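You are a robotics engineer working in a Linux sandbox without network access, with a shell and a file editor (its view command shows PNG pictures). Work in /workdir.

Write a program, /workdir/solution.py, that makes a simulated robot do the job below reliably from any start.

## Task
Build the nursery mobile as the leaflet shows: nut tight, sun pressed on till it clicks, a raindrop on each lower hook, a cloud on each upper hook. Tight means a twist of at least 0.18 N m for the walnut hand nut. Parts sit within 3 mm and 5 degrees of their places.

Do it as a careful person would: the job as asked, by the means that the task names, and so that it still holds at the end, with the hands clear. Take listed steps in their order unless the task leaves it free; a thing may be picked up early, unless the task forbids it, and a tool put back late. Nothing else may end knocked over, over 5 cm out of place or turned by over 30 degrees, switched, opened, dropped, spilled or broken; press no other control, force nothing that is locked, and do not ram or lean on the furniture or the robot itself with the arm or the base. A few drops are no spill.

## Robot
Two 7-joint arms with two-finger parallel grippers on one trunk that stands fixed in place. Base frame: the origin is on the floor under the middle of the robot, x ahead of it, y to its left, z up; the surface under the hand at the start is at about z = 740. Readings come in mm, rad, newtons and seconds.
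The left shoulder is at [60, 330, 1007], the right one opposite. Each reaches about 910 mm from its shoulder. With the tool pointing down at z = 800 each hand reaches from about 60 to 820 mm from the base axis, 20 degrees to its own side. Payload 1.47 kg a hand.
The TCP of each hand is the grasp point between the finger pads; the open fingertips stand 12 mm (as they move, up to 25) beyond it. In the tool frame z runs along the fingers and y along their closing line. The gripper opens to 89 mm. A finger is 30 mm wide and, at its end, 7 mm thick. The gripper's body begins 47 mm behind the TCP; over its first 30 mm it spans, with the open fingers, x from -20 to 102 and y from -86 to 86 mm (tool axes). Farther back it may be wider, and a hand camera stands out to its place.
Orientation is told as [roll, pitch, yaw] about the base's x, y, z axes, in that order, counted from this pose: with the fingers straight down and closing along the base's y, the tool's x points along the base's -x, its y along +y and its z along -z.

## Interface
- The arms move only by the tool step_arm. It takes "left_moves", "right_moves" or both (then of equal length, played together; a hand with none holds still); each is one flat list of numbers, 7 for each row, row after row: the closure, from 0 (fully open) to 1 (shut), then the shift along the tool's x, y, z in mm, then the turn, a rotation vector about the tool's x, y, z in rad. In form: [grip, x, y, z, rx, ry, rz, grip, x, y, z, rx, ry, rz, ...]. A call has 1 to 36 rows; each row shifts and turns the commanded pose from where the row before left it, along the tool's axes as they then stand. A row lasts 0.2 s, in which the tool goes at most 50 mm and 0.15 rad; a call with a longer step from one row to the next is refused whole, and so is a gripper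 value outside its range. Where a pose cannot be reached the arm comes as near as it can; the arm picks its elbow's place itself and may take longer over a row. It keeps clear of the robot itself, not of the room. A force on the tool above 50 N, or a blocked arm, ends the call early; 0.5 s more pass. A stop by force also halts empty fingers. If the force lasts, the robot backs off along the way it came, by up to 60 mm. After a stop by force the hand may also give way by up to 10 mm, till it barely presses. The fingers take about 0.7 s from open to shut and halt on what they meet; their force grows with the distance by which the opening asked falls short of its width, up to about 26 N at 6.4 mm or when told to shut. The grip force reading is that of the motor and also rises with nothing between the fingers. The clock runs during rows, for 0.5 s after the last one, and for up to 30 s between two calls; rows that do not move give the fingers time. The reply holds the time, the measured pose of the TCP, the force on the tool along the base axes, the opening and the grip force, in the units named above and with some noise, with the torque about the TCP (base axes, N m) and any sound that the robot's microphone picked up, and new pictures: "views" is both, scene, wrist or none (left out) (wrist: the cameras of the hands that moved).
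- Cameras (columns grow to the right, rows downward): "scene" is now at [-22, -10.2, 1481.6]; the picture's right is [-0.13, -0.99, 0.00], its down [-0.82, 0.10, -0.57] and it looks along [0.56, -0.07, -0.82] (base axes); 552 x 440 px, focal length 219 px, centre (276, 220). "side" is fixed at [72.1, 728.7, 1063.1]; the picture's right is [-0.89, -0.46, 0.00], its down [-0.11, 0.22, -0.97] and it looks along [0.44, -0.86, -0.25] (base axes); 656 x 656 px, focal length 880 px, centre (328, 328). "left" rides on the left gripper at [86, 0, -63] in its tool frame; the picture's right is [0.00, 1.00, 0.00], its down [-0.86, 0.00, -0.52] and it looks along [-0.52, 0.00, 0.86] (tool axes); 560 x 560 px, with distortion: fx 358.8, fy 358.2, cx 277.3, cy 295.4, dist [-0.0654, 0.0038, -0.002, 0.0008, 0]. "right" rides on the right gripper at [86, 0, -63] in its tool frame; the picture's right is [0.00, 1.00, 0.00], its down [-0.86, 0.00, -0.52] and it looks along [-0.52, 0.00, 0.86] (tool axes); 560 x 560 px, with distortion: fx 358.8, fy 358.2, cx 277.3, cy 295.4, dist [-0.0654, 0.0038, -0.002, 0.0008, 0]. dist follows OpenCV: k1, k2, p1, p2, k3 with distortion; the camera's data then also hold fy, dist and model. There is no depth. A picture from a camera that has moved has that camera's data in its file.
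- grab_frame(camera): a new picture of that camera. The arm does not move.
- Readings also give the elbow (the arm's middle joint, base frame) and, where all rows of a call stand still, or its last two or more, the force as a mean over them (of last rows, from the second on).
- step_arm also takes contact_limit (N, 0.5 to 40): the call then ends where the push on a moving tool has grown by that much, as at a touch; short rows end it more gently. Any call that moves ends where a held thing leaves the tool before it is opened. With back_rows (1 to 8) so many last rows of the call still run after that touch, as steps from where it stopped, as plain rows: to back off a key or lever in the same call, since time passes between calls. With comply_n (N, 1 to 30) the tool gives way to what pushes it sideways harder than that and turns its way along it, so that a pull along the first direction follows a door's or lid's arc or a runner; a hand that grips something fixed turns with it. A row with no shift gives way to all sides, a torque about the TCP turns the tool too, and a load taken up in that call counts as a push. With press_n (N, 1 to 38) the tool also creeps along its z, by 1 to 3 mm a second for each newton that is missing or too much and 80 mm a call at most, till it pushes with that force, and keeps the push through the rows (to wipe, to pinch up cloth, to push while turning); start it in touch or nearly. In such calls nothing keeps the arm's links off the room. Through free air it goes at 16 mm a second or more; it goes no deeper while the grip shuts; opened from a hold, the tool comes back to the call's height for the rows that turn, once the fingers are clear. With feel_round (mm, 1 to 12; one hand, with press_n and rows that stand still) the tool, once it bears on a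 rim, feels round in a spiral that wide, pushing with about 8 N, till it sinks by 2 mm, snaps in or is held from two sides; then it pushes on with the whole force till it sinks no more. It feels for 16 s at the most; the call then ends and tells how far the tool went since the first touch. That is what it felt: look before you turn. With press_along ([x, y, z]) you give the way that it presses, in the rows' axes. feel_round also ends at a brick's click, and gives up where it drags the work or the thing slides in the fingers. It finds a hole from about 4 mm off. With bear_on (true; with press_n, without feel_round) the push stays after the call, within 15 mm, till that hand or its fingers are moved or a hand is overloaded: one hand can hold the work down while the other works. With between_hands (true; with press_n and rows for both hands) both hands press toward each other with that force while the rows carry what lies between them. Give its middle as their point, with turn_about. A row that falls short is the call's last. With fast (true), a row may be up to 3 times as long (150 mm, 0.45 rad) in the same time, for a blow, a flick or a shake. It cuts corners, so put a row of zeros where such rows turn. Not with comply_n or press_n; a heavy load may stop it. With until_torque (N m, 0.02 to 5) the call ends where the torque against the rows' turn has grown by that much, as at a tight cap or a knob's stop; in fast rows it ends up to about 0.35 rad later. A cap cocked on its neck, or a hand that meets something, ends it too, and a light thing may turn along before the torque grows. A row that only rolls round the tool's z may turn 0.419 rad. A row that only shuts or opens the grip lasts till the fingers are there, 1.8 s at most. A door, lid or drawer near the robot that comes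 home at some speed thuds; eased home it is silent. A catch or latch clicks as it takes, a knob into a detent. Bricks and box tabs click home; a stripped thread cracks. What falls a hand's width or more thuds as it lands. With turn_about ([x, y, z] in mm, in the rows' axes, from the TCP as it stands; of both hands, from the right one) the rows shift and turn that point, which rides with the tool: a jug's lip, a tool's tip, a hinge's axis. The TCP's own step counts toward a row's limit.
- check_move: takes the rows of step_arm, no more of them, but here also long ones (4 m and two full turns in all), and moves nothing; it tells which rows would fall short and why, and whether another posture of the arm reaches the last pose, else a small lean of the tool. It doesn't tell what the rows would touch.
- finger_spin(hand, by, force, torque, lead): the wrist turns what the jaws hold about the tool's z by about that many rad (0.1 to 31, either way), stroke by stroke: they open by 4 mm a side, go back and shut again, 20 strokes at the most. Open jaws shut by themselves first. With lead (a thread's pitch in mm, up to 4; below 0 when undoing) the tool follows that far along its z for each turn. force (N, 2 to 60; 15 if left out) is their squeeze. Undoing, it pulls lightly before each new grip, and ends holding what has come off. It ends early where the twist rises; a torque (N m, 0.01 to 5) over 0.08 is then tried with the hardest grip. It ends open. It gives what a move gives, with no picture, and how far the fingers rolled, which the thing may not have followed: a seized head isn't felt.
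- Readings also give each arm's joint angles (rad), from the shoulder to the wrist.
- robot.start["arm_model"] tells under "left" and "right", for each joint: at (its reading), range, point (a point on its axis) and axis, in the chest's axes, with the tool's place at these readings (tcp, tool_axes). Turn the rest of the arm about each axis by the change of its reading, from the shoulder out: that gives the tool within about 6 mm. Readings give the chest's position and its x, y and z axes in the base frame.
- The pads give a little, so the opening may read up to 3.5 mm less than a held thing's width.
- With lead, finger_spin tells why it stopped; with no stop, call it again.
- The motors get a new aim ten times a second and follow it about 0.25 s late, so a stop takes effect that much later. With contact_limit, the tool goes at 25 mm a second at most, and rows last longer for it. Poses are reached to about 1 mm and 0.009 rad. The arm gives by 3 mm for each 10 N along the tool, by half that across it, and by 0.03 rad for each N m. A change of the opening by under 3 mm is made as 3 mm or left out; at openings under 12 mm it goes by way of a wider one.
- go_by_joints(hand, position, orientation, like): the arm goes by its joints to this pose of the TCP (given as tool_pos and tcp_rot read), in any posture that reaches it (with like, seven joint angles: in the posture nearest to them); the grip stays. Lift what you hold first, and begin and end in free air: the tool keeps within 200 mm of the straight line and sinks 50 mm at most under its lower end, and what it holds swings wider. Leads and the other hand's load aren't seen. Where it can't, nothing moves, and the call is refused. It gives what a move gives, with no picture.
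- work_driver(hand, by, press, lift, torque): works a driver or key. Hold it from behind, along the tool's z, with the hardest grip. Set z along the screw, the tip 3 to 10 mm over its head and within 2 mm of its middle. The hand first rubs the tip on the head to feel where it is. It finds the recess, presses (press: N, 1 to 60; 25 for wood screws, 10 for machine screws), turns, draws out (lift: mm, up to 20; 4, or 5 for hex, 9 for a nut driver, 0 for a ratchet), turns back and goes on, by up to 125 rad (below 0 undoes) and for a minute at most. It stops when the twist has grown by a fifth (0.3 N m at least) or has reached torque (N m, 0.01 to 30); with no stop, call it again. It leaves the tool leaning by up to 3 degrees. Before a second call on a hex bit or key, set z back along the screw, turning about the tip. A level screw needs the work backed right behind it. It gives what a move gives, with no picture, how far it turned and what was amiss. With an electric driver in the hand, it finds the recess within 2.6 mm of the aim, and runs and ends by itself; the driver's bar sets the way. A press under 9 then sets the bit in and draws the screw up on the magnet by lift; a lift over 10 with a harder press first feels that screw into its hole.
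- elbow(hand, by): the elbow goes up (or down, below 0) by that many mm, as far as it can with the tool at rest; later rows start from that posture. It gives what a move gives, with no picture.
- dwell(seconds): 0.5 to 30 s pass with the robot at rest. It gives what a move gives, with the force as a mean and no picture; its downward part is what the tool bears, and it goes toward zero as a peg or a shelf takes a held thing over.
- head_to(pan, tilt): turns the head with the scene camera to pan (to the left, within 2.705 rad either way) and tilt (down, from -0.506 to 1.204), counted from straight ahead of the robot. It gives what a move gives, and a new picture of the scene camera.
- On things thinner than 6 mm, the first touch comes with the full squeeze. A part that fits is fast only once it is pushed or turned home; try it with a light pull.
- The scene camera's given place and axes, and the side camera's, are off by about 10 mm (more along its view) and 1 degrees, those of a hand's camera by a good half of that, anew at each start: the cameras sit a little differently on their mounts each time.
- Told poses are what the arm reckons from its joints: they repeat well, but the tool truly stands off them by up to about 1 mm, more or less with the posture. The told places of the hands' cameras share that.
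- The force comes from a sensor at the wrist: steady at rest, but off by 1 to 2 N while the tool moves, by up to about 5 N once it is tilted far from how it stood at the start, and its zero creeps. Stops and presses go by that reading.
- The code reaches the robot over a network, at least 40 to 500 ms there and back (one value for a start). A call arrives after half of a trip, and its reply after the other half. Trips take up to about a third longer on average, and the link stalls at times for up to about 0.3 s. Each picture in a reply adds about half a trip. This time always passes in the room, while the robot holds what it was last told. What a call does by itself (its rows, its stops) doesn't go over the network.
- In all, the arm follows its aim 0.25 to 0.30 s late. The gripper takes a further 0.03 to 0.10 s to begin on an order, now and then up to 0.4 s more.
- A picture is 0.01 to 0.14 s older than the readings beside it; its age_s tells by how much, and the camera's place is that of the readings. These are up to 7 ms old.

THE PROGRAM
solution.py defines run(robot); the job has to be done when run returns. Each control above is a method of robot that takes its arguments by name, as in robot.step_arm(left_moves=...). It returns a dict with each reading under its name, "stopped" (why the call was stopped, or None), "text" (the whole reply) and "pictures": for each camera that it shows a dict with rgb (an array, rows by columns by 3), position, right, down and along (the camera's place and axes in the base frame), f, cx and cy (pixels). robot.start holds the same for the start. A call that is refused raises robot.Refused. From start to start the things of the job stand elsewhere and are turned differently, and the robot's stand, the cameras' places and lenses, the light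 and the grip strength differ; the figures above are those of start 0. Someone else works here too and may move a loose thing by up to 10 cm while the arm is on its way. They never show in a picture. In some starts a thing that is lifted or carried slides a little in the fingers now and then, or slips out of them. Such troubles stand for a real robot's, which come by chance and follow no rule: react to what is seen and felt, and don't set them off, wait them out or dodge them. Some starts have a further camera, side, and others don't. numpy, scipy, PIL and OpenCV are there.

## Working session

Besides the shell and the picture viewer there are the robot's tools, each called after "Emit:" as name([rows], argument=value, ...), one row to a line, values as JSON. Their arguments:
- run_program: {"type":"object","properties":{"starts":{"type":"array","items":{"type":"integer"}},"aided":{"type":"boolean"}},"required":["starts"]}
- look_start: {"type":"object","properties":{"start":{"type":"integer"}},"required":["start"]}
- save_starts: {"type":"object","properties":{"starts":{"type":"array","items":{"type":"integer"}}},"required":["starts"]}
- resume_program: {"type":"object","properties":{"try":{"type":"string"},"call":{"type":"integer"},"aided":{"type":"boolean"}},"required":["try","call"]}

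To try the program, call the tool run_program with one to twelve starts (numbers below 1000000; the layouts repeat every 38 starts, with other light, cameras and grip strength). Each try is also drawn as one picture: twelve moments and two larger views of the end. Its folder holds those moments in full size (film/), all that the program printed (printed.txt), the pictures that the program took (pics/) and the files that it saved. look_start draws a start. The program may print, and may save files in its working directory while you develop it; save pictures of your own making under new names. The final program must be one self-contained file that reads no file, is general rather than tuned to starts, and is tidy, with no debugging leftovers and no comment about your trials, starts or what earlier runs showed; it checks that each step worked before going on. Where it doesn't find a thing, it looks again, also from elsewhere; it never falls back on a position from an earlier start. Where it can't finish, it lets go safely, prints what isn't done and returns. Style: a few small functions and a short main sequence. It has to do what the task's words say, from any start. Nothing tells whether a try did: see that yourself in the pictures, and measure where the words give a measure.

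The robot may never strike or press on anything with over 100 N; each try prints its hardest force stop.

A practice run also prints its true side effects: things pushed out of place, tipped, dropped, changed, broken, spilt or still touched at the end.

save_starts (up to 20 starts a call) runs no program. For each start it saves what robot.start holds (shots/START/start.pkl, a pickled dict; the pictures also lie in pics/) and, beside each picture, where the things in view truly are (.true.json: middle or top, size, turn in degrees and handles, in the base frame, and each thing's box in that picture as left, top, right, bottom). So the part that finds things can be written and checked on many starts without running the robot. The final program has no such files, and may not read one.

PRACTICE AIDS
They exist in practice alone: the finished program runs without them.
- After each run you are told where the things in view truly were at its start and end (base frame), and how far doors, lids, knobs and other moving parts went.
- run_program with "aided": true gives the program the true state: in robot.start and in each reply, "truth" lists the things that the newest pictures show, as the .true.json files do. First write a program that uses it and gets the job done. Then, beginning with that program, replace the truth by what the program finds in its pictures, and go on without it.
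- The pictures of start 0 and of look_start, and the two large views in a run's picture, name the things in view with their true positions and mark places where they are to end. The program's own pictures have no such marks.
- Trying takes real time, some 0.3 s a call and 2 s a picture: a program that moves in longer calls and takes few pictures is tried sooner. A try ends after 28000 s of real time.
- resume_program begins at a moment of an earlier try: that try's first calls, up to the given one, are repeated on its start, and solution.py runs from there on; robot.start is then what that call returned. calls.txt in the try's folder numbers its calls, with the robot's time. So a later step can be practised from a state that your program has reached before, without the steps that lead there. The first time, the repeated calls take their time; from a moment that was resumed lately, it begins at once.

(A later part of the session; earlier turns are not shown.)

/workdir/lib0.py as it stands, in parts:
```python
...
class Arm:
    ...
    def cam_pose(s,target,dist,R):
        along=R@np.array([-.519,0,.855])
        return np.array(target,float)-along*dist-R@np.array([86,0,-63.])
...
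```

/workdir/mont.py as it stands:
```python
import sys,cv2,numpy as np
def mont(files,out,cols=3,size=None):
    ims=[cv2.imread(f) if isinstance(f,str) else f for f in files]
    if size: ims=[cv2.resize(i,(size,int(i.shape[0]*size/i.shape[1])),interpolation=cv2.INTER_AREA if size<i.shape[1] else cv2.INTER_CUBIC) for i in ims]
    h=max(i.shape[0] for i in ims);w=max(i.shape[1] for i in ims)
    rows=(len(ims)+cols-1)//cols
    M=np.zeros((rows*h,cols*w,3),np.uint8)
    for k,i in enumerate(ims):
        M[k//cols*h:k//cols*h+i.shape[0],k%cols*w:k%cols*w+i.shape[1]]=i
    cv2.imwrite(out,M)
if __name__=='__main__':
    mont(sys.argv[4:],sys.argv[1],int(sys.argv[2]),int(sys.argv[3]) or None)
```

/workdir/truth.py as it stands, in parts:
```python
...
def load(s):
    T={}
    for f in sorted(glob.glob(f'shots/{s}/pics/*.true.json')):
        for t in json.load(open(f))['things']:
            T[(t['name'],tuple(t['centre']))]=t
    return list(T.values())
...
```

View /workdir/v/a.png

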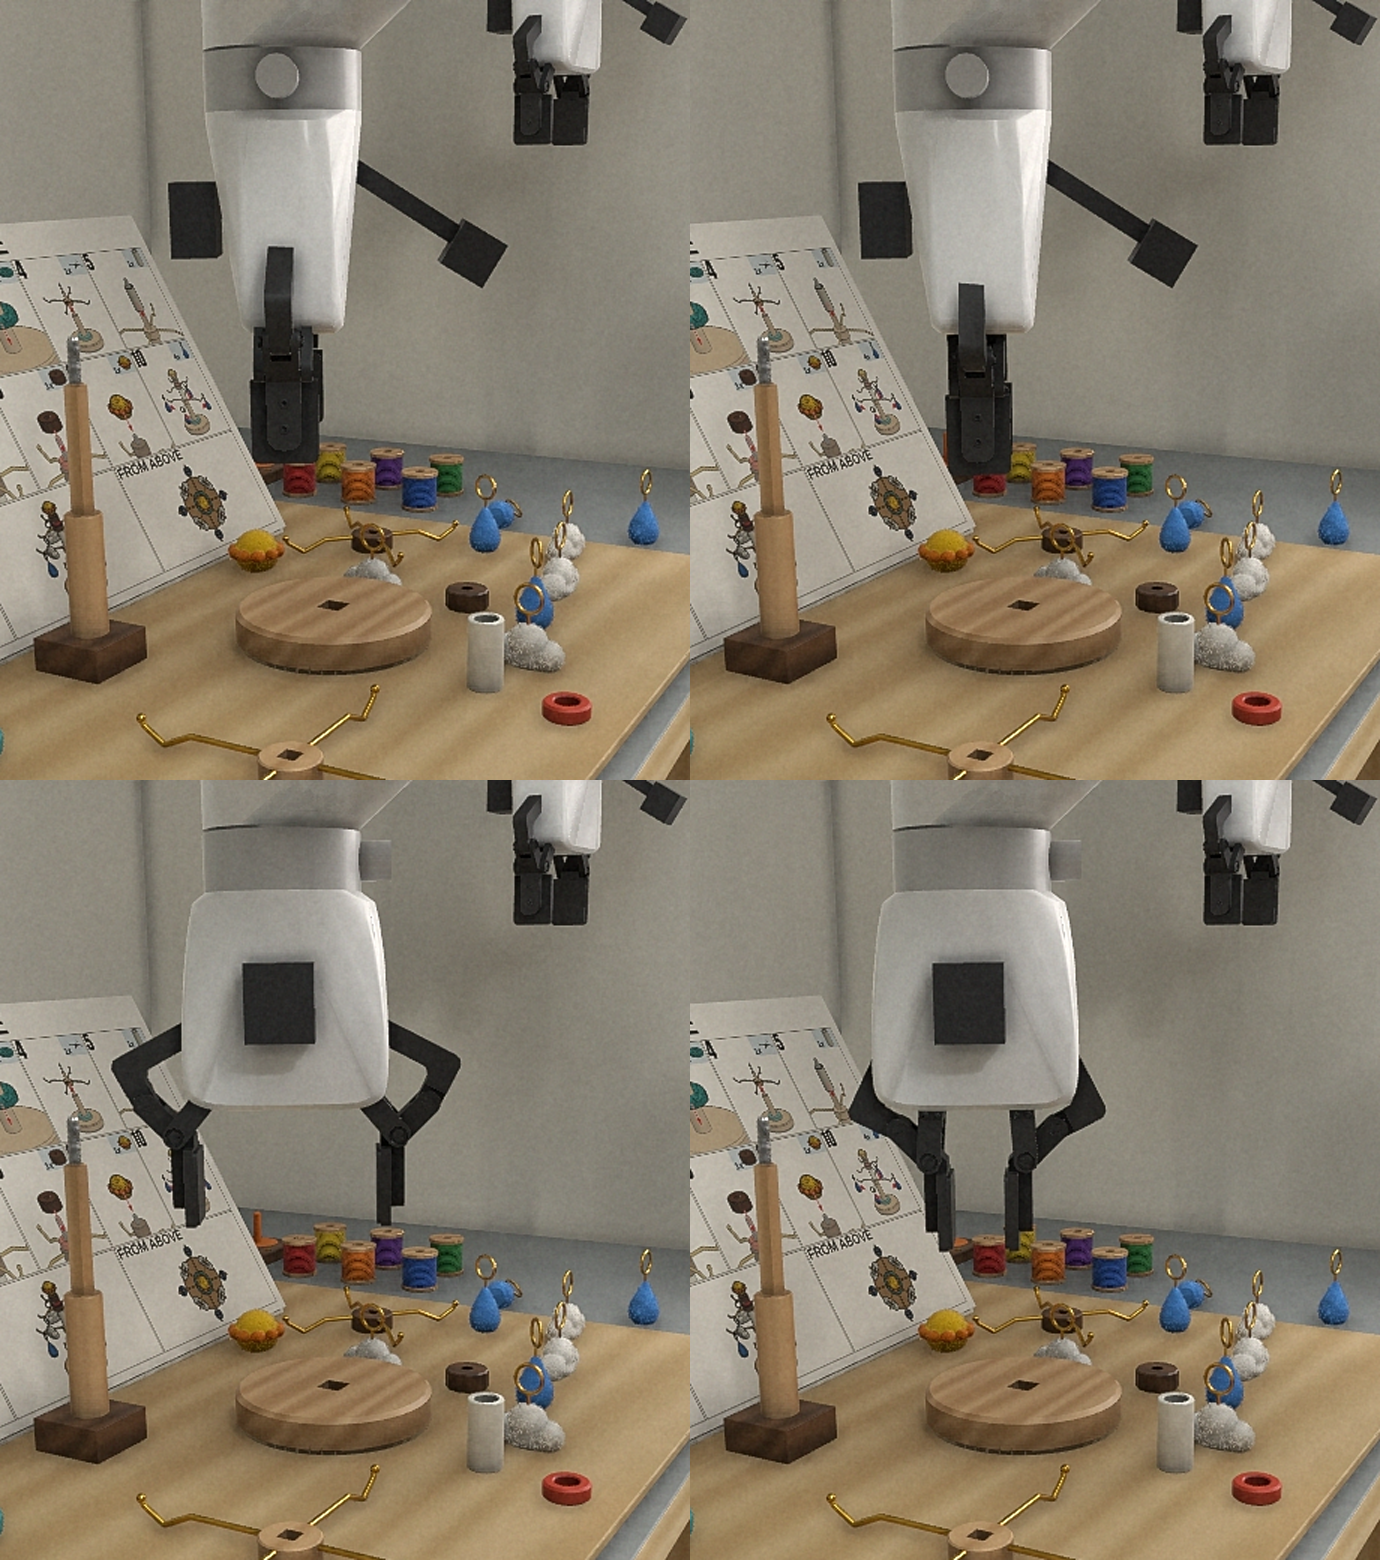

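View /workdir/v/b.png

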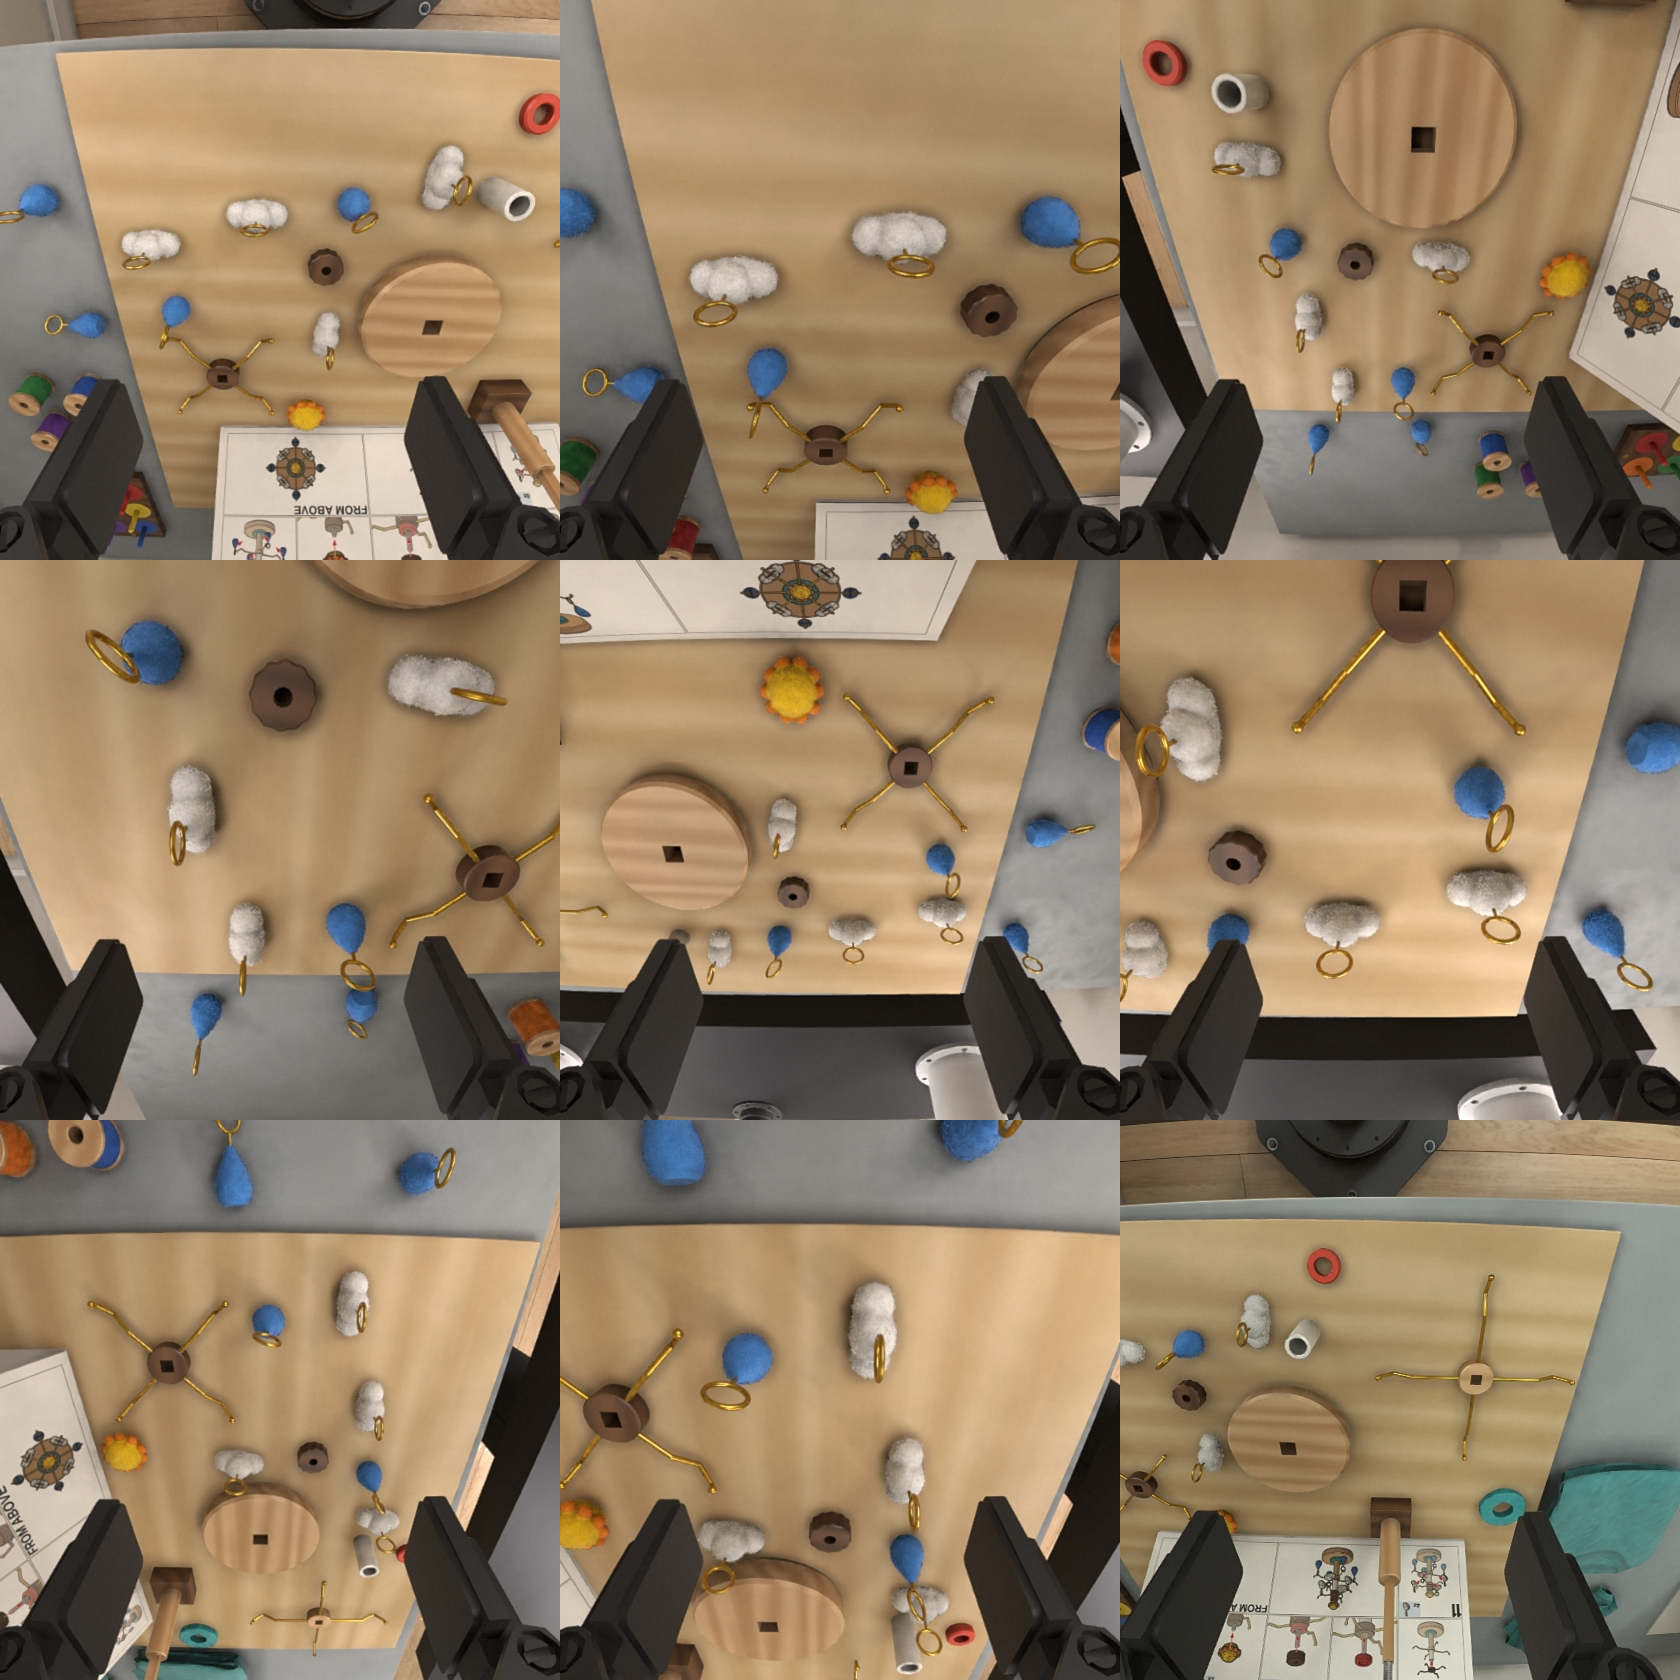

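```bash
cd /workdir; cat > t2.py <<'E'
import pickle,numpy as np,cv2
np.set_printoptions(precision=1,suppress=True,linewidth=150)
log=pickle.load(open('runs/005_start0/log.pkl','rb'))
def tool(l,uv,axis,val=0):
    c=l['pic'];u=uv[0]/1.5+100;v=uv[1]/1.5
    d=c['along']+c['right']*(u-c['cx'])/c['f']+c['down']*(v-c['cy'])/c['f']
    o=l['R'].T@(c['position']-l['p']);d=l['R'].T@d
    return o+d*(val-o[axis])/d[axis]
for n,uv,y in [('tipL',(253,462),50),('tipR',(317,462),50),('bodyL',(243,328),40),('bodyR',(345,328),40),('boxLB',(169,258),18),('boxLT',(168,183),18),('cam low',(484,287),12),('cam right',(507,246),12),('cam left',(440,258),12),('cam top',(461,219),12),('stalk',(358,170),0),('topL',(206,112),0),('topR',(360,112),0),('flL',(203,48),0),('knuck',(280,248),80)]:
    print(n,tool(log[0],uv,1,y), tool(log[0],uv,1,-y))
for k,pts in ((2,[('tip',(192,1226)),('tip',(385,1224)),('kn',(112,1062)),('kn',(461,1060)),('kn2',(135,1110)),('piv',(174,1137)),('piv',(400,1135)),('b',(183,1100)),('b',(387,1100)),('t',(193,897)),('t',(372,897)),('box',(244,1044)),('box',(315,1044)),('plug',(391,860)),('padtop',(195,1147)),('back',(174,1205))]),(3,[('tip',(945-690,1251)),('tip',(1012-690,1250)),('kn',(850-690,1115)),('kn',(1106-690,1112)),('piv',(930-690,1162)),('piv',(1023-690,1161)),('padtop',(947-690,1172))])):
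  for n,uv in pts: print(k,n,tool(log[k],(uv[0],uv[1]-780),0,0),tool(log[k],(uv[0],uv[1]-780),0,-15))
c=log[4]['pic']; print({k:v for k,v in c.items() if k!='rgb'})
from scipy.spatial.transform import Rotation as Rot
np.set_printoptions(precision=3)
for l in log[4:]:
    c=l['pic'];C=np.column_stack([c['right'],c['down'],c['along']])
    print(l['side'],l['R'].T@(c['position']-l['p']),np.degrees(Rot.from_matrix(l['R'].T@C).as_euler('xyz')),c['age_s'])
E
python3 t2.py
```

```text
tipL [-14.8  50.    7.7] [-22.4 -50.   30.6]
tipR [15.8 50.   7.8] [ 13.2 -50.   30.6]
bodyL [-19.1  40.  -55. ] [-25.6 -40.  -45. ]
bodyR [ 29.2  40.  -55. ] [ 28.9 -40.  -45. ]
boxLB [-56.   18.  -86.2] [-60.9 -18.  -83.6]
boxLT [ -55.3   18.  -121.5] [ -60.1  -18.  -120.9]
cam low [ 97.3  12.  -71.5] [ 99.7 -12.  -69.2]
cam right [108.   12.  -91.3] [110.8 -12.  -89.7]
cam left [ 75.5  12.  -85.5] [ 77.1 -12.  -83.8]
cam top [  85.3   12.  -104.2] [  87.3  -12.  -103.1]
stalk [  35.5    0.  -127.2] [  35.5    0.  -127.2]
topL [ -38.1    0.  -154.7] [ -38.1    0.  -154.7]
topR [  36.5    0.  -154.5] [  36.5    0.  -154.5]
flL [ -38.7    0.  -184.1] [ -38.7    0.  -184.1]
knuck [  1.1  80.  -94.9] [ -7.4 -80.  -84.5]
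2 tip [  0.  -49.2  10.3] [-15.  -47.4   7. ]
2 tip [ 0.  50.1  9.3] [-15.   49.7   6. ]
2 kn [  0.  -86.7 -73.5] [-15.  -84.  -74.9]
2 kn [  0.   87.5 -74.3] [-15.   86.2 -75.6]
2 kn2 [  0.  -76.2 -49.5] [-15.  -73.7 -51.4]
2 piv [  0.  -57.  -35.8] [-15.  -54.9 -38. ]
2 piv [  0.   57.4 -36.7] [-15.   56.9 -38.9]
2 b [  0.  -51.8 -54.5] [-15.  -49.9 -56.3]
2 b [  0.   50.7 -54.4] [-15.   50.3 -56.2]
2 t [   0.   -43.9 -152.7] [ -15.   -42.1 -152.3]
2 t [   0.    42.8 -152.5] [ -15.    42.6 -152.1]
2 box [  0.  -20.6 -82.3] [-15.  -19.3 -83.5]
2 box [  0.   14.8 -82.3] [-15.   15.2 -83.4]
2 plug [   0.    51.9 -169.6] [ -15.    51.5 -168.8]
2 padtop [  0.  -46.5 -30.7] [-15.  -44.7 -33. ]
2 back [  0.  -58.1  -0.7] [-15.  -56.1  -3.8]
3 tip [  0.  -17.   23.5] [-15.  -15.9  20. ]
3 tip [ 0.  17.6 23. ] [-15.   18.   19.4]
3 kn [  0.  -63.7 -47. ] [-15.  -61.5 -48.9]
3 kn [  0.   65.4 -48.4] [-15.   64.6 -50.3]
3 piv [  0.  -23.8 -23. ] [-15.  -22.5 -25.5]
3 piv [  0.   23.5 -23.5] [-15.   23.7 -26. ]
3 padtop [  0.  -15.3 -17.8] [-15.  -14.1 -20.5]
{'position': array([ 268.5, -150.3, 1033.4]), 'right': array([ 0.,  1., -0.]), 'down': array([ 0.9, -0. ,  0.5]), 'along': array([ 0.5, -0. , -0.9]), 'f': 358.8, 'cx': 277.3, 'cy': 295.4, 'fy': 358.2, 'dist': array([-0.1,  0. , -0. ,  0. ,  0. ]), 'model': 'radial', 'age_s': 0.014}
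right [ 85.571  -0.471 -64.171] [-31.258  -0.069  90.081] 0.014
right [ 85.722  -0.772 -64.174] [-31.258  -0.087  90.117] 0.025
right [ 85.599   0.583 -64.499] [-31.144   0.036  90.113] 0.029
right [ 85.8     0.411 -64.299] [-31.19    0.068  90.031] 0.034
right [ 86.699   0.283 -64.401] [-31.051   0.098  90.124] 0.018
right [ 86.6     0.389 -64.399] [-31.025   0.026  90.03 ] 0.022
right [ 86.272  -0.61  -64.773] [-31.045  -0.109  90.076] 0.014
right [ 86.658  -0.624 -64.153] [-31.072  -0.117  90.037] 0.033
left [ 86.3  -0.6 -62.7] [-31.226  -0.057  90.081] 0.014
left [ 86.4  -0.9 -62.7] [-31.206  -0.072  90.082] 0.036
left [ 87.      0.144 -62.6  ] [-31.098  -0.081  90.105] 0.043
left [ 86.901   0.344 -62.8  ] [-31.09   -0.084  90.093] 0.014
left [ 86.148   0.685 -62.647] [-31.066   0.068  90.12 ] 0.036
left [ 86.096   0.708 -62.744] [-31.028   0.072  90.082] 0.031
```

```bash
cd /workdir; cat > ba0.py <<'E'
import pickle,numpy as np,cv2,sys
from scipy.spatial.transform import Rotation as Rot
from scipy.optimize import least_squares
np.set_printoptions(precision=2,suppress=True,linewidth=150)
def K(c): return np.array([[c['f'],0,c['cx']],[0,c.get('fy',c['f']),c['cy']],[0,0,1]])
def norm(c,uv): 
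    p=cv2.undistortPoints(np.asarray(uv,float).reshape(-1,1,2),K(c),c.get('dist',np.zeros(5))).reshape(-1,2)
    return np.c_[p,np.ones(len(p))]
def proj(c,o,C,X):
    return cv2.projectPoints(((np.asarray(X,float).reshape(-1,3)-o)@C),np.zeros(3),np.zeros(3),K(c),c.get('dist',np.zeros(5)))[0].reshape(-1,2)
NOM=Rot.from_euler('xyz',[-31.13,0,90],degrees=True).as_matrix()
def pose(l,x,mode):
    if mode=='cam':
        c=l['pic'];C=np.column_stack([c['right'],c['down'],c['along']]);o=c['position'];C=Rot.from_matrix(C).as_matrix()
    else:
        C=l['R']@NOM;o=l['p']+l['R']@[86,0,-63]
    return o+C@x[:3],C@Rot.from_rotvec(x[3:6]).as_matrix()
def matches(L):
    sift=cv2.SIFT_create(contrastThreshold=.02);F=[]
    for l in L:
        g=cv2.cvtColor(l['pic']['rgb'],cv2.COLOR_RGB2GRAY)
        k,d=sift.detectAndCompute(g,None);F.append((norm(l['pic'],[p.pt for p in k]),d))
    M=[]
    for i in range(len(L)):
        for j in range(i):
            m=[(a.queryIdx,a.trainIdx) for a,b in cv2.BFMatcher().knnMatch(F[i][1],F[j][1],k=2) if a.distance<.75*b.distance]
            m=np.array(m).reshape(-1,2);M.append((i,j,F[i][0][m[:,0]],F[j][0][m[:,1]]))
    return M
def res(x,L,M,mode):
    P=[pose(l,x,mode) for l in L];out=[]
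    for i,j,a,b in M:
        b_=P[j][0]-P[i][0];b_/=np.linalg.norm(b_);A=a@P[i][1].T;B=b@P[j][1].T
        e=np.cross(A,B)@b_
        out.append(358*e/np.sqrt((np.cross(A,b_)**2).sum(1)+(np.cross(B,b_)**2).sum(1)))
    return np.concatenate(out)
if __name__=='__main__':
  log=pickle.load(open(sys.argv[1],'rb'))
  for side in('right','left'):
    L=[l for l in log if l['cam']==side];M=matches(L)
    for mode in('cam','tool'):
        x=np.zeros(6)
        for s in (5,2,.7,.4):
            r=least_squares(res,x,args=(L,M,mode),loss='cauchy',f_scale=s,x_scale=[1,1,1,.003,.003,.003]);x=r.x
        e=np.abs(r.fun);print(side,mode,x[:3],np.degrees(x[3:]),len(e),(e<2).sum(),np.median(e[e<2]),r.cost)
E
python3 ba0.py runs/005_start0/log.pkl
```

```text
right cam [  3.67 -18.77  23.07] [ 0.23 -0.49  0.61] 1627 484 0.3432171303034011 911.087411205595
right tool [ 3.52 -6.6   3.55] [ 0.16 -0.55  0.71] 1627 481 0.321321414654112 911.1670441832498
left cam [  7.9   45.49 -88.66] [ 0.09  0.08 -0.24] 772 242 0.18740413545751783 426.836535308521
left tool [  8.15  32.18 -68.27] [ 0.02  0.03 -0.02] 772 241 0.1758866536566842 426.40262551475166
```

```bash
cd /workdir; cat > solution.py <<'E'
import os,sys,pickle
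def run(robot):
    sys.path.insert(0,'/workdir')
    from lib0 import Arm,rot,np,Rot
    L,R=Arm(robot,'left'),Arm(robot,'right')
    T={t['name']:np.array(t['centre']) for t in robot.start['truth']}
    post=T['mobile post']; base=np.array([post[0]-123,post[1]-99,767])
    log=[]
    def snap(A,tag,g=0):
        r=A.set(g,2,views='wrist'); p=r['pictures'][A.side]
        log.append(dict(side=A.side,cam=A.side,pic=p,p=A.p.copy(),R=A.R.copy(),gap=A.gap,q=A.q.copy(),tag=tag,g=g,truth=r['truth']))
    for A,O,sg in ((R,L,-1),(L,R,1)):
        O.jgo([400,-sg*420,1080],rot([0,0,0]))
        for yaw in (0,1.57,3.14,4.71):
            for tilt in (0,.5,-.4):
                Rv=rot([0,tilt,sg*yaw])
                if tilt==0: A.jgo([base[0],base[1],1060],Rv)
                if tilt<0 and yaw!=0: continue
                p=A.cam_pose(base,300,Rv)
                if p[2]<1000 and yaw!=0: p[2]=1000
                A.go(p,Rv); snap(A,'base')
                if yaw==0 and tilt==0:
                    A.go(A.cam_pose(base,190,Rv),Rv); snap(A,'base')
                    for g in (.25,.5,.75,1,.5): snap(A,'finger',g)
                    A.set(0); A.go(p,Rv)
            A.go([base[0],base[1],1060],rot([0,0,sg*yaw]))
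    pickle.dump(log,open('log.pkl','wb'))
E
```

```text
(no output)
```

Emit:
run_program(starts=[0,1,2], aided=true)

```text
start 0: the program ran to its end; ended at 126 s after 72 calls; force stops 0; side effects: none; picture: runs/006_start0/film.png
truly, at the start (base frame, mm): mobile post middle [578.0, 99.0, 852.0], turned -91.0 degrees; teal felt ring middle [566.0, 240.0, 752.0], turned -91.0 degrees; large hook cross middle [385.0, 184.0, 756.0], turned -91.0 degrees; white spacer sleeve middle [340.0, 24.0, 769.0], turned 79.0 degrees; small hook cross middle [530.0, -210.0, 756.0], turned -91.0 degrees; red spacer ring middle [282.0, 45.0, 752.0], turned -136.0 degrees; blue felt raindrop middle [348.0, -89.0, 779.0], turned 128.0 degrees; white felt cloud middle [356.0, -166.0, 774.0], turned -91.0 degrees; blue felt raindrop middle [468.0, -357.0, 750.0], turned 177.0 degrees; white felt cloud middle [380.0, -257.0, 774.0], turned -91.0 degrees; blue felt raindrop middle [445.0, -245.0, 779.0], turned -19.0 degrees; white felt cloud middle [329.0, -21.0, 774.0], turned -9.0 degrees; blue felt raindrop middle [341.0, -345.0, 772.0], turned 81.0 degrees; white felt cloud middle [478.0, -104.0, 774.0], turned 171.0 degrees; walnut hand nut middle [405.0, -108.0, 754.0], turned 173.0 degrees; yellow felt sun middle [587.0, -121.0, 762.0], turned -91.0 degrees
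truly, at the end (base frame, mm): mobile post middle [578.0, 99.0, 852.0], turned -91.0 degrees; teal felt ring middle [566.0, 240.0, 752.0], turned -91.0 degrees; large hook cross middle [385.0, 184.0, 756.0], turned -91.0 degrees; white spacer sleeve middle [340.0, 24.0, 769.0], turned 79.0 degrees; small hook cross middle [530.0, -210.0, 756.0], turned -91.0 degrees; red spacer ring middle [282.0, 45.0, 752.0], turned -136.0 degrees; blue felt raindrop middle [348.0, -89.0, 779.0], turned 128.0 degrees; white felt cloud middle [356.0, -166.0, 774.0], turned -91.0 degrees; blue felt raindrop middle [468.0, -357.0, 750.0], turned 177.0 degrees; white felt cloud middle [380.0, -257.0, 774.0], turned -91.0 degrees; blue felt raindrop middle [445.0, -245.0, 779.0], turned -19.0 degrees; white felt cloud middle [329.0, -21.0, 774.0], turned -9.0 degrees; blue felt raindrop middle [341.0, -345.0, 772.0], turned 81.0 degrees; white felt cloud middle [478.0, -104.0, 774.0], turned 171.0 degrees; walnut hand nut middle [405.0, -108.0, 754.0], turned 173.0 degrees; yellow felt sun middle [587.0, -121.0, 762.0], turned -91.0 degrees
jgo [ 400  420 1080] [-0.4  0.2  0.1] [ 0.13 -0.45 -0.3   2.13 -0.13  1.45  3.01] [-0.04  0.    0.03  0.    0.01 -0.01 -0.01] 7.2 None
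jgo [ 455.    0. 1060.] [ 0.  -0.2 -0.2] [ 0.97  0.13 -0.3   1.63  0.04  1.39 -2.47] [-0.13 -0.01  0.15  0.   -0.02 -0.    0.01] 13.7 None
jgo [ 455.    0. 1060.] [-0.1  0.3 -0.2] [ 0.97  0.13 -0.3   1.63  0.04  1.39 -0.9 ] [-0.01 -0.    0.01  0.   -0.    0.    0.  ] 38.0 None
jgo [ 455.    0. 1060.] [ 0.   0.1 -0.2] [ 0.97  0.13 -0.3   1.63  0.04  1.39  0.67] [-0.05 -0.    0.06 -0.   -0.01  0.    0.01] 48.6 None
jgo [ 455.    0. 1060.] [ 0.1 -0.4 -0.2] [ 0.97  0.13 -0.3   1.63  0.04  1.39  2.24] [ 0.01  0.   -0.01 -0.    0.    0.   -0.01] 58.0 None
jgo [ 400 -420 1080] [ 0.9  0.8 -0.3] [ 0.13 -0.45 -0.3   2.13 -0.13  1.45  3.01] [-0.02  0.    0.01  0.    0.01 -0.01 -0.01] 68.5 None
jgo [ 455.    0. 1060.] [ 0.3 -0.2 -0.3] [ 0.97  0.13 -0.3   1.63  0.04  1.39 -2.47] [-0.06  0.    0.07 -0.   -0.01  0.    0.  ] 75.5 None
jgo [ 455.    0. 1060.] [-0.1 -0.4 -0.2] [ 0.97  0.13 -0.3   1.63  0.04  1.39 -0.9 ] [-0.02  0.    0.02 -0.01 -0.    0.01  0.  ] 99.4 None
jgo [ 455.    0. 1060.] [-0.2  0.   0. ] [ 0.97  0.13 -0.3   1.63  0.04  1.39  0.67] [-0.06 -0.    0.07  0.   -0.01 -0.    0.01] 108.8 None
jgo [ 455.    0. 1060.] [0.  0.3 0.2] [ 0.97  0.13 -0.3   1.63  0.04  1.39  2.24] [ 0. -0. -0.  0. -0. -0.  0.] 118.0 None

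start 1: the program ran to its end; ended at 114 s after 72 calls; force stops 0; side effects: none; picture: runs/006_start1/film.png
truly, at the start (base frame, mm): mobile post middle [528.0, 149.0, 852.0], turned -91.0 degrees; teal felt ring middle [516.0, 290.0, 752.0], turned -91.0 degrees; large hook cross middle [335.0, 234.0, 756.0], turned -91.0 degrees; white spacer sleeve middle [484.0, 214.0, 769.0], turned -1.0 degrees; small hook cross middle [480.0, -160.0, 756.0], turned -91.0 degrees; red spacer ring middle [298.0, 86.0, 752.0], turned -116.0 degrees; blue felt raindrop middle [371.0, -294.0, 772.0], turned -53.0 degrees; white felt cloud middle [449.0, -279.0, 771.0], turned -108.0 degrees; blue felt raindrop middle [289.0, -283.0, 772.0], turned 56.0 degrees; white felt cloud middle [368.0, -142.0, 774.0], turned -63.0 degrees; blue felt raindrop middle [261.0, -166.0, 779.0], turned -174.0 degrees; white felt cloud middle [294.0, -25.0, 774.0], turned -121.0 degrees; blue felt raindrop middle [222.0, -289.0, 772.0], turned -75.0 degrees; white felt cloud middle [369.0, -75.0, 774.0], turned 176.0 degrees; walnut hand nut middle [231.0, -67.0, 754.0], turned 43.0 degrees; yellow felt sun middle [537.0, -71.0, 762.0], turned -91.0 degrees
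truly, at the end (base frame, mm): mobile post middle [528.0, 149.0, 852.0], turned -91.0 degrees; teal felt ring middle [516.0, 290.0, 752.0], turned -91.0 degrees; large hook cross middle [335.0, 234.0, 756.0], turned -91.0 degrees; white spacer sleeve middle [484.0, 214.0, 769.0], turned -1.0 degrees; small hook cross middle [480.0, -160.0, 756.0], turned -91.0 degrees; red spacer ring middle [298.0, 86.0, 752.0], turned -116.0 degrees; blue felt raindrop middle [371.0, -294.0, 772.0], turned -53.0 degrees; white felt cloud middle [449.0, -279.0, 771.0], turned -108.0 degrees; blue felt raindrop middle [289.0, -283.0, 772.0], turned 56.0 degrees; white felt cloud middle [368.0, -142.0, 774.0], turned -63.0 degrees; blue felt raindrop middle [261.0, -166.0, 779.0], turned -174.0 degrees; white felt cloud middle [294.0, -25.0, 774.0], turned -121.0 degrees; blue felt raindrop middle [222.0, -289.0, 772.0], turned -75.0 degrees; white felt cloud middle [369.0, -75.0, 774.0], turned 176.0 degrees; walnut hand nut middle [231.0, -67.0, 754.0], turned 43.0 degrees; yellow felt sun middle [537.0, -71.0, 762.0], turned -91.0 degrees
jgo [ 400  420 1080] [0.  0.4 0.1] [ 0.13 -0.45 -0.3   2.13 -0.13  1.45  3.01] [-0.03  0.    0.02 -0.    0.02 -0.   -0.02] 7.1 None
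jgo [ 405.   50. 1060.] [-0.3  0.8 -0.3] [ 1.11  0.12 -0.3   1.63  0.04  1.39 -2.33] [ 0.05  0.01 -0.05 -0.01  0.    0.   -0.  ] 8.8 None
jgo [ 405.   50. 1060.] [-0.4  0.6  0.3] [ 1.11  0.12 -0.3   1.63  0.04  1.39 -0.76] [-0.01  0.    0.01 -0.   -0.    0.    0.  ] 32.5 None
jgo [ 405.   50. 1060.] [-0.2  0.   0.1] [ 1.11  0.12 -0.3   1.63  0.04  1.39  0.81] [-0.02 -0.    0.02  0.   -0.   -0.    0.  ] 41.5 None
jgo [ 405.   50. 1060.] [ 0.2 -0.5  0. ] [ 1.11  0.12 -0.3   1.63  0.04  1.39  2.38] [ 0.09  0.   -0.1  -0.    0.02  0.   -0.01] 50.2 None
jgo [ 400 -420 1080] [-0.5  0.5 -0.4] [ 0.13 -0.45 -0.3   2.13 -0.13  1.45  3.01] [-0.02  0.    0.02  0.    0.01 -0.   -0.01] 59.9 None
jgo [ 405.   50. 1060.] [-0.2  0.2  0.2] [ 1.   -0.13 -0.3   1.91 -0.04  1.36 -2.43] [-0.03 -0.    0.03  0.    0.    0.   -0.01] 66.8 None
jgo [ 405.   50. 1060.] [-0.2 -0.2 -0.3] [ 1.   -0.13 -0.3   1.91 -0.04  1.36 -0.86] [-0.14  0.    0.13  0.    0.01 -0.   -0.01] 90.5 None
jgo [ 405.   50. 1060.] [-0.3  0.1 -0.1] [ 1.   -0.13 -0.3   1.9  -0.04  1.36  0.71] [-0.09  0.    0.08  0.    0.01 -0.   -0.01] 99.2 None
jgo [ 405.   50. 1060.] [ 0.  -0.2  0.1] [ 1.   -0.13 -0.3   1.91 -0.04  1.36  2.28] [-0.04 -0.    0.04  0.    0.   -0.    0.  ] 108.0 None

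start 2: the program ran to its end; ended at 149 s after 72 calls; force stops 0; side effects: none; picture: runs/006_start2/film.png
truly, at the start (base frame, mm): mobile post middle [578.0, 99.0, 852.0], turned -91.0 degrees; teal felt ring middle [566.0, 240.0, 752.0], turned -91.0 degrees; large hook cross middle [385.0, 184.0, 756.0], turned -91.0 degrees; white spacer sleeve middle [512.0, 171.0, 769.0], turned -3.0 degrees; small hook cross middle [530.0, -210.0, 756.0], turned -91.0 degrees; red spacer ring middle [342.0, -12.0, 752.0], turned 25.0 degrees; blue felt raindrop middle [356.0, -102.0, 779.0], turned -124.0 degrees; white felt cloud middle [427.0, -217.0, 774.0], turned -18.0 degrees; blue felt raindrop middle [324.0, -334.0, 772.0], turned 127.0 degrees; white felt cloud middle [299.0, -120.0, 774.0], turned -79.0 degrees; blue felt raindrop middle [424.0, -111.0, 779.0], turned 155.0 degrees; white felt cloud middle [468.0, -292.0, 774.0], turned 173.0 degrees; blue felt raindrop middle [338.0, -221.0, 779.0], turned 170.0 degrees; white felt cloud middle [385.0, -319.0, 771.0], turned -61.0 degrees; walnut hand nut middle [351.0, 48.0, 754.0], turned -169.0 degrees; yellow felt sun middle [587.0, -121.0, 762.0], turned -91.0 degrees
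truly, at the end (base frame, mm): mobile post middle [578.0, 99.0, 852.0], turned -91.0 degrees; teal felt ring middle [566.0, 240.0, 752.0], turned -91.0 degrees; large hook cross middle [385.0, 184.0, 756.0], turned -91.0 degrees; white spacer sleeve middle [512.0, 171.0, 769.0], turned -3.0 degrees; small hook cross middle [530.0, -210.0, 756.0], turned -91.0 degrees; red spacer ring middle [342.0, -12.0, 752.0], turned 25.0 degrees; blue felt raindrop middle [356.0, -102.0, 779.0], turned -124.0 degrees; white felt cloud middle [427.0, -217.0, 774.0], turned -18.0 degrees; blue felt raindrop middle [324.0, -334.0, 772.0], turned 127.0 degrees; white felt cloud middle [299.0, -120.0, 774.0], turned -79.0 degrees; blue felt raindrop middle [424.0, -111.0, 779.0], turned 155.0 degrees; white felt cloud middle [468.0, -292.0, 774.0], turned 173.0 degrees; blue felt raindrop middle [338.0, -221.0, 779.0], turned 170.0 degrees; white felt cloud middle [385.0, -319.0, 771.0], turned -61.0 degrees; walnut hand nut middle [351.0, 48.0, 754.0], turned -169.0 degrees; yellow felt sun middle [587.0, -121.0, 762.0], turned -91.0 degrees
jgo [ 400  420 1080] [-0.3  0.   0. ] [ 0.13 -0.45 -0.3   2.13 -0.13  1.45  3.01] [-0.04  0.    0.03  0.    0.02 -0.   -0.02] 7.6 None
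jgo [ 455.    0. 1060.] [ 0.  -0.4  0.4] [ 0.97  0.13 -0.3   1.63  0.04  1.39 -2.47] [-0.05 -0.    0.06 -0.   -0.01  0.    0.01] 11.1 None
jgo [ 455.    0. 1060.] [ 0.  -0.4  0.1] [ 0.97  0.13 -0.3   1.63  0.04  1.39 -0.9 ] [-0.01 -0.    0.01  0.   -0.   -0.    0.  ] 42.5 None
jgo [ 455.    0. 1060.] [ 0.2  0.2 -0.2] [ 0.97  0.13 -0.3   1.63  0.04  1.39  0.67] [-0.06 -0.01  0.07  0.   -0.01 -0.    0.01] 54.2 None
jgo [ 455.    0. 1060.] [ 0.2 -0.4  0. ] [ 0.97  0.13 -0.3   1.63  0.04  1.39  2.24] [-0. -0.  0.  0. -0. -0.  0.] 65.8 None
jgo [ 400 -420 1080] [ 0.8  0.5 -0.1] [ 0.13 -0.45 -0.3   2.13 -0.13  1.45  3.01] [-0.02  0.01  0.02 -0.    0.01 -0.   -0.01] 77.3 None
jgo [ 455.    0. 1060.] [ 0.2  0.1 -0.1] [ 0.97  0.13 -0.3   1.63  0.04  1.39 -2.47] [-0.07 -0.    0.08 -0.   -0.01  0.    0.01] 84.7 None
jgo [ 455.    0. 1060.] [-0.2 -0.2 -0.3] [ 0.97  0.13 -0.3   1.63  0.04  1.39 -0.9 ] [ 0.02  0.   -0.02 -0.    0.    0.    0.  ] 117.2 None
jgo [ 455.    0. 1060.] [-0.2 -0.4 -0.1] [ 0.97  0.13 -0.3   1.63  0.04  1.39  0.67] [-0.03 -0.    0.04  0.   -0.01 -0.    0.01] 128.9 None
jgo [ 455.    0. 1060.] [ 0.1  0.2 -0.3] [ 0.97  0.13 -0.3   1.63  0.04  1.39  2.24] [ 0.03  0.   -0.03  0.    0.01  0.   -0.01] 140.3 None
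```

```bash
cd /workdir; python3 -c "
import cv2,pickle
from mont import mont
log=pickle.load(open('runs/006_start0/log.pkl','rb'))
print([(i,l['side'][0],l['tag'],l['gap']) for i,l in enumerate(log)])
im=[l['pic']['rgb'][...,::-1] for l in log]
z=lambda i,f:cv2.resize(i,None,fx=f,fy=f,interpolation=cv2.INTER_CUBIC)
a=z(im[1][200:560],3); b=z(im[4][345:560],3)
import numpy as np
cv2.imwrite('v/a.png',np.vstack([a,b]))"
```

```text
[(0, 'r', 'base', 88.9), (1, 'r', 'base', 88.9), (2, 'r', 'finger', 66.8), (3, 'r', 'finger', 44.8), (4, 'r', 'finger', 22.0), (5, 'r', 'finger', 0.0), (6, 'r', 'finger', 44.1), (7, 'r', 'base', 88.9), (8, 'r', 'base', 88.9), (9, 'r', 'base', 88.9), (10, 'r', 'base', 88.9), (11, 'r', 'base', 88.9), (12, 'r', 'base', 88.9), (13, 'r', 'base', 88.9), (14, 'r', 'base', 88.9), (15, 'l', 'base', 88.9), (16, 'l', 'base', 88.9), (17, 'l', 'finger', 66.8), (18, 'l', 'finger', 44.8), (19, 'l', 'finger', 22.0), (20, 'l', 'finger', 0.0), (21, 'l', 'finger', 44.8), (22, 'l', 'base', 88.5), (23, 'l', 'base', 88.5), (24, 'l', 'base', 88.5), (25, 'l', 'base', 88.5), (26, 'l', 'base', 88.5), (27, 'l', 'base', 88.5), (28, 'l', 'base', 88.5), (29, 'l', 'base', 88.5)]
```

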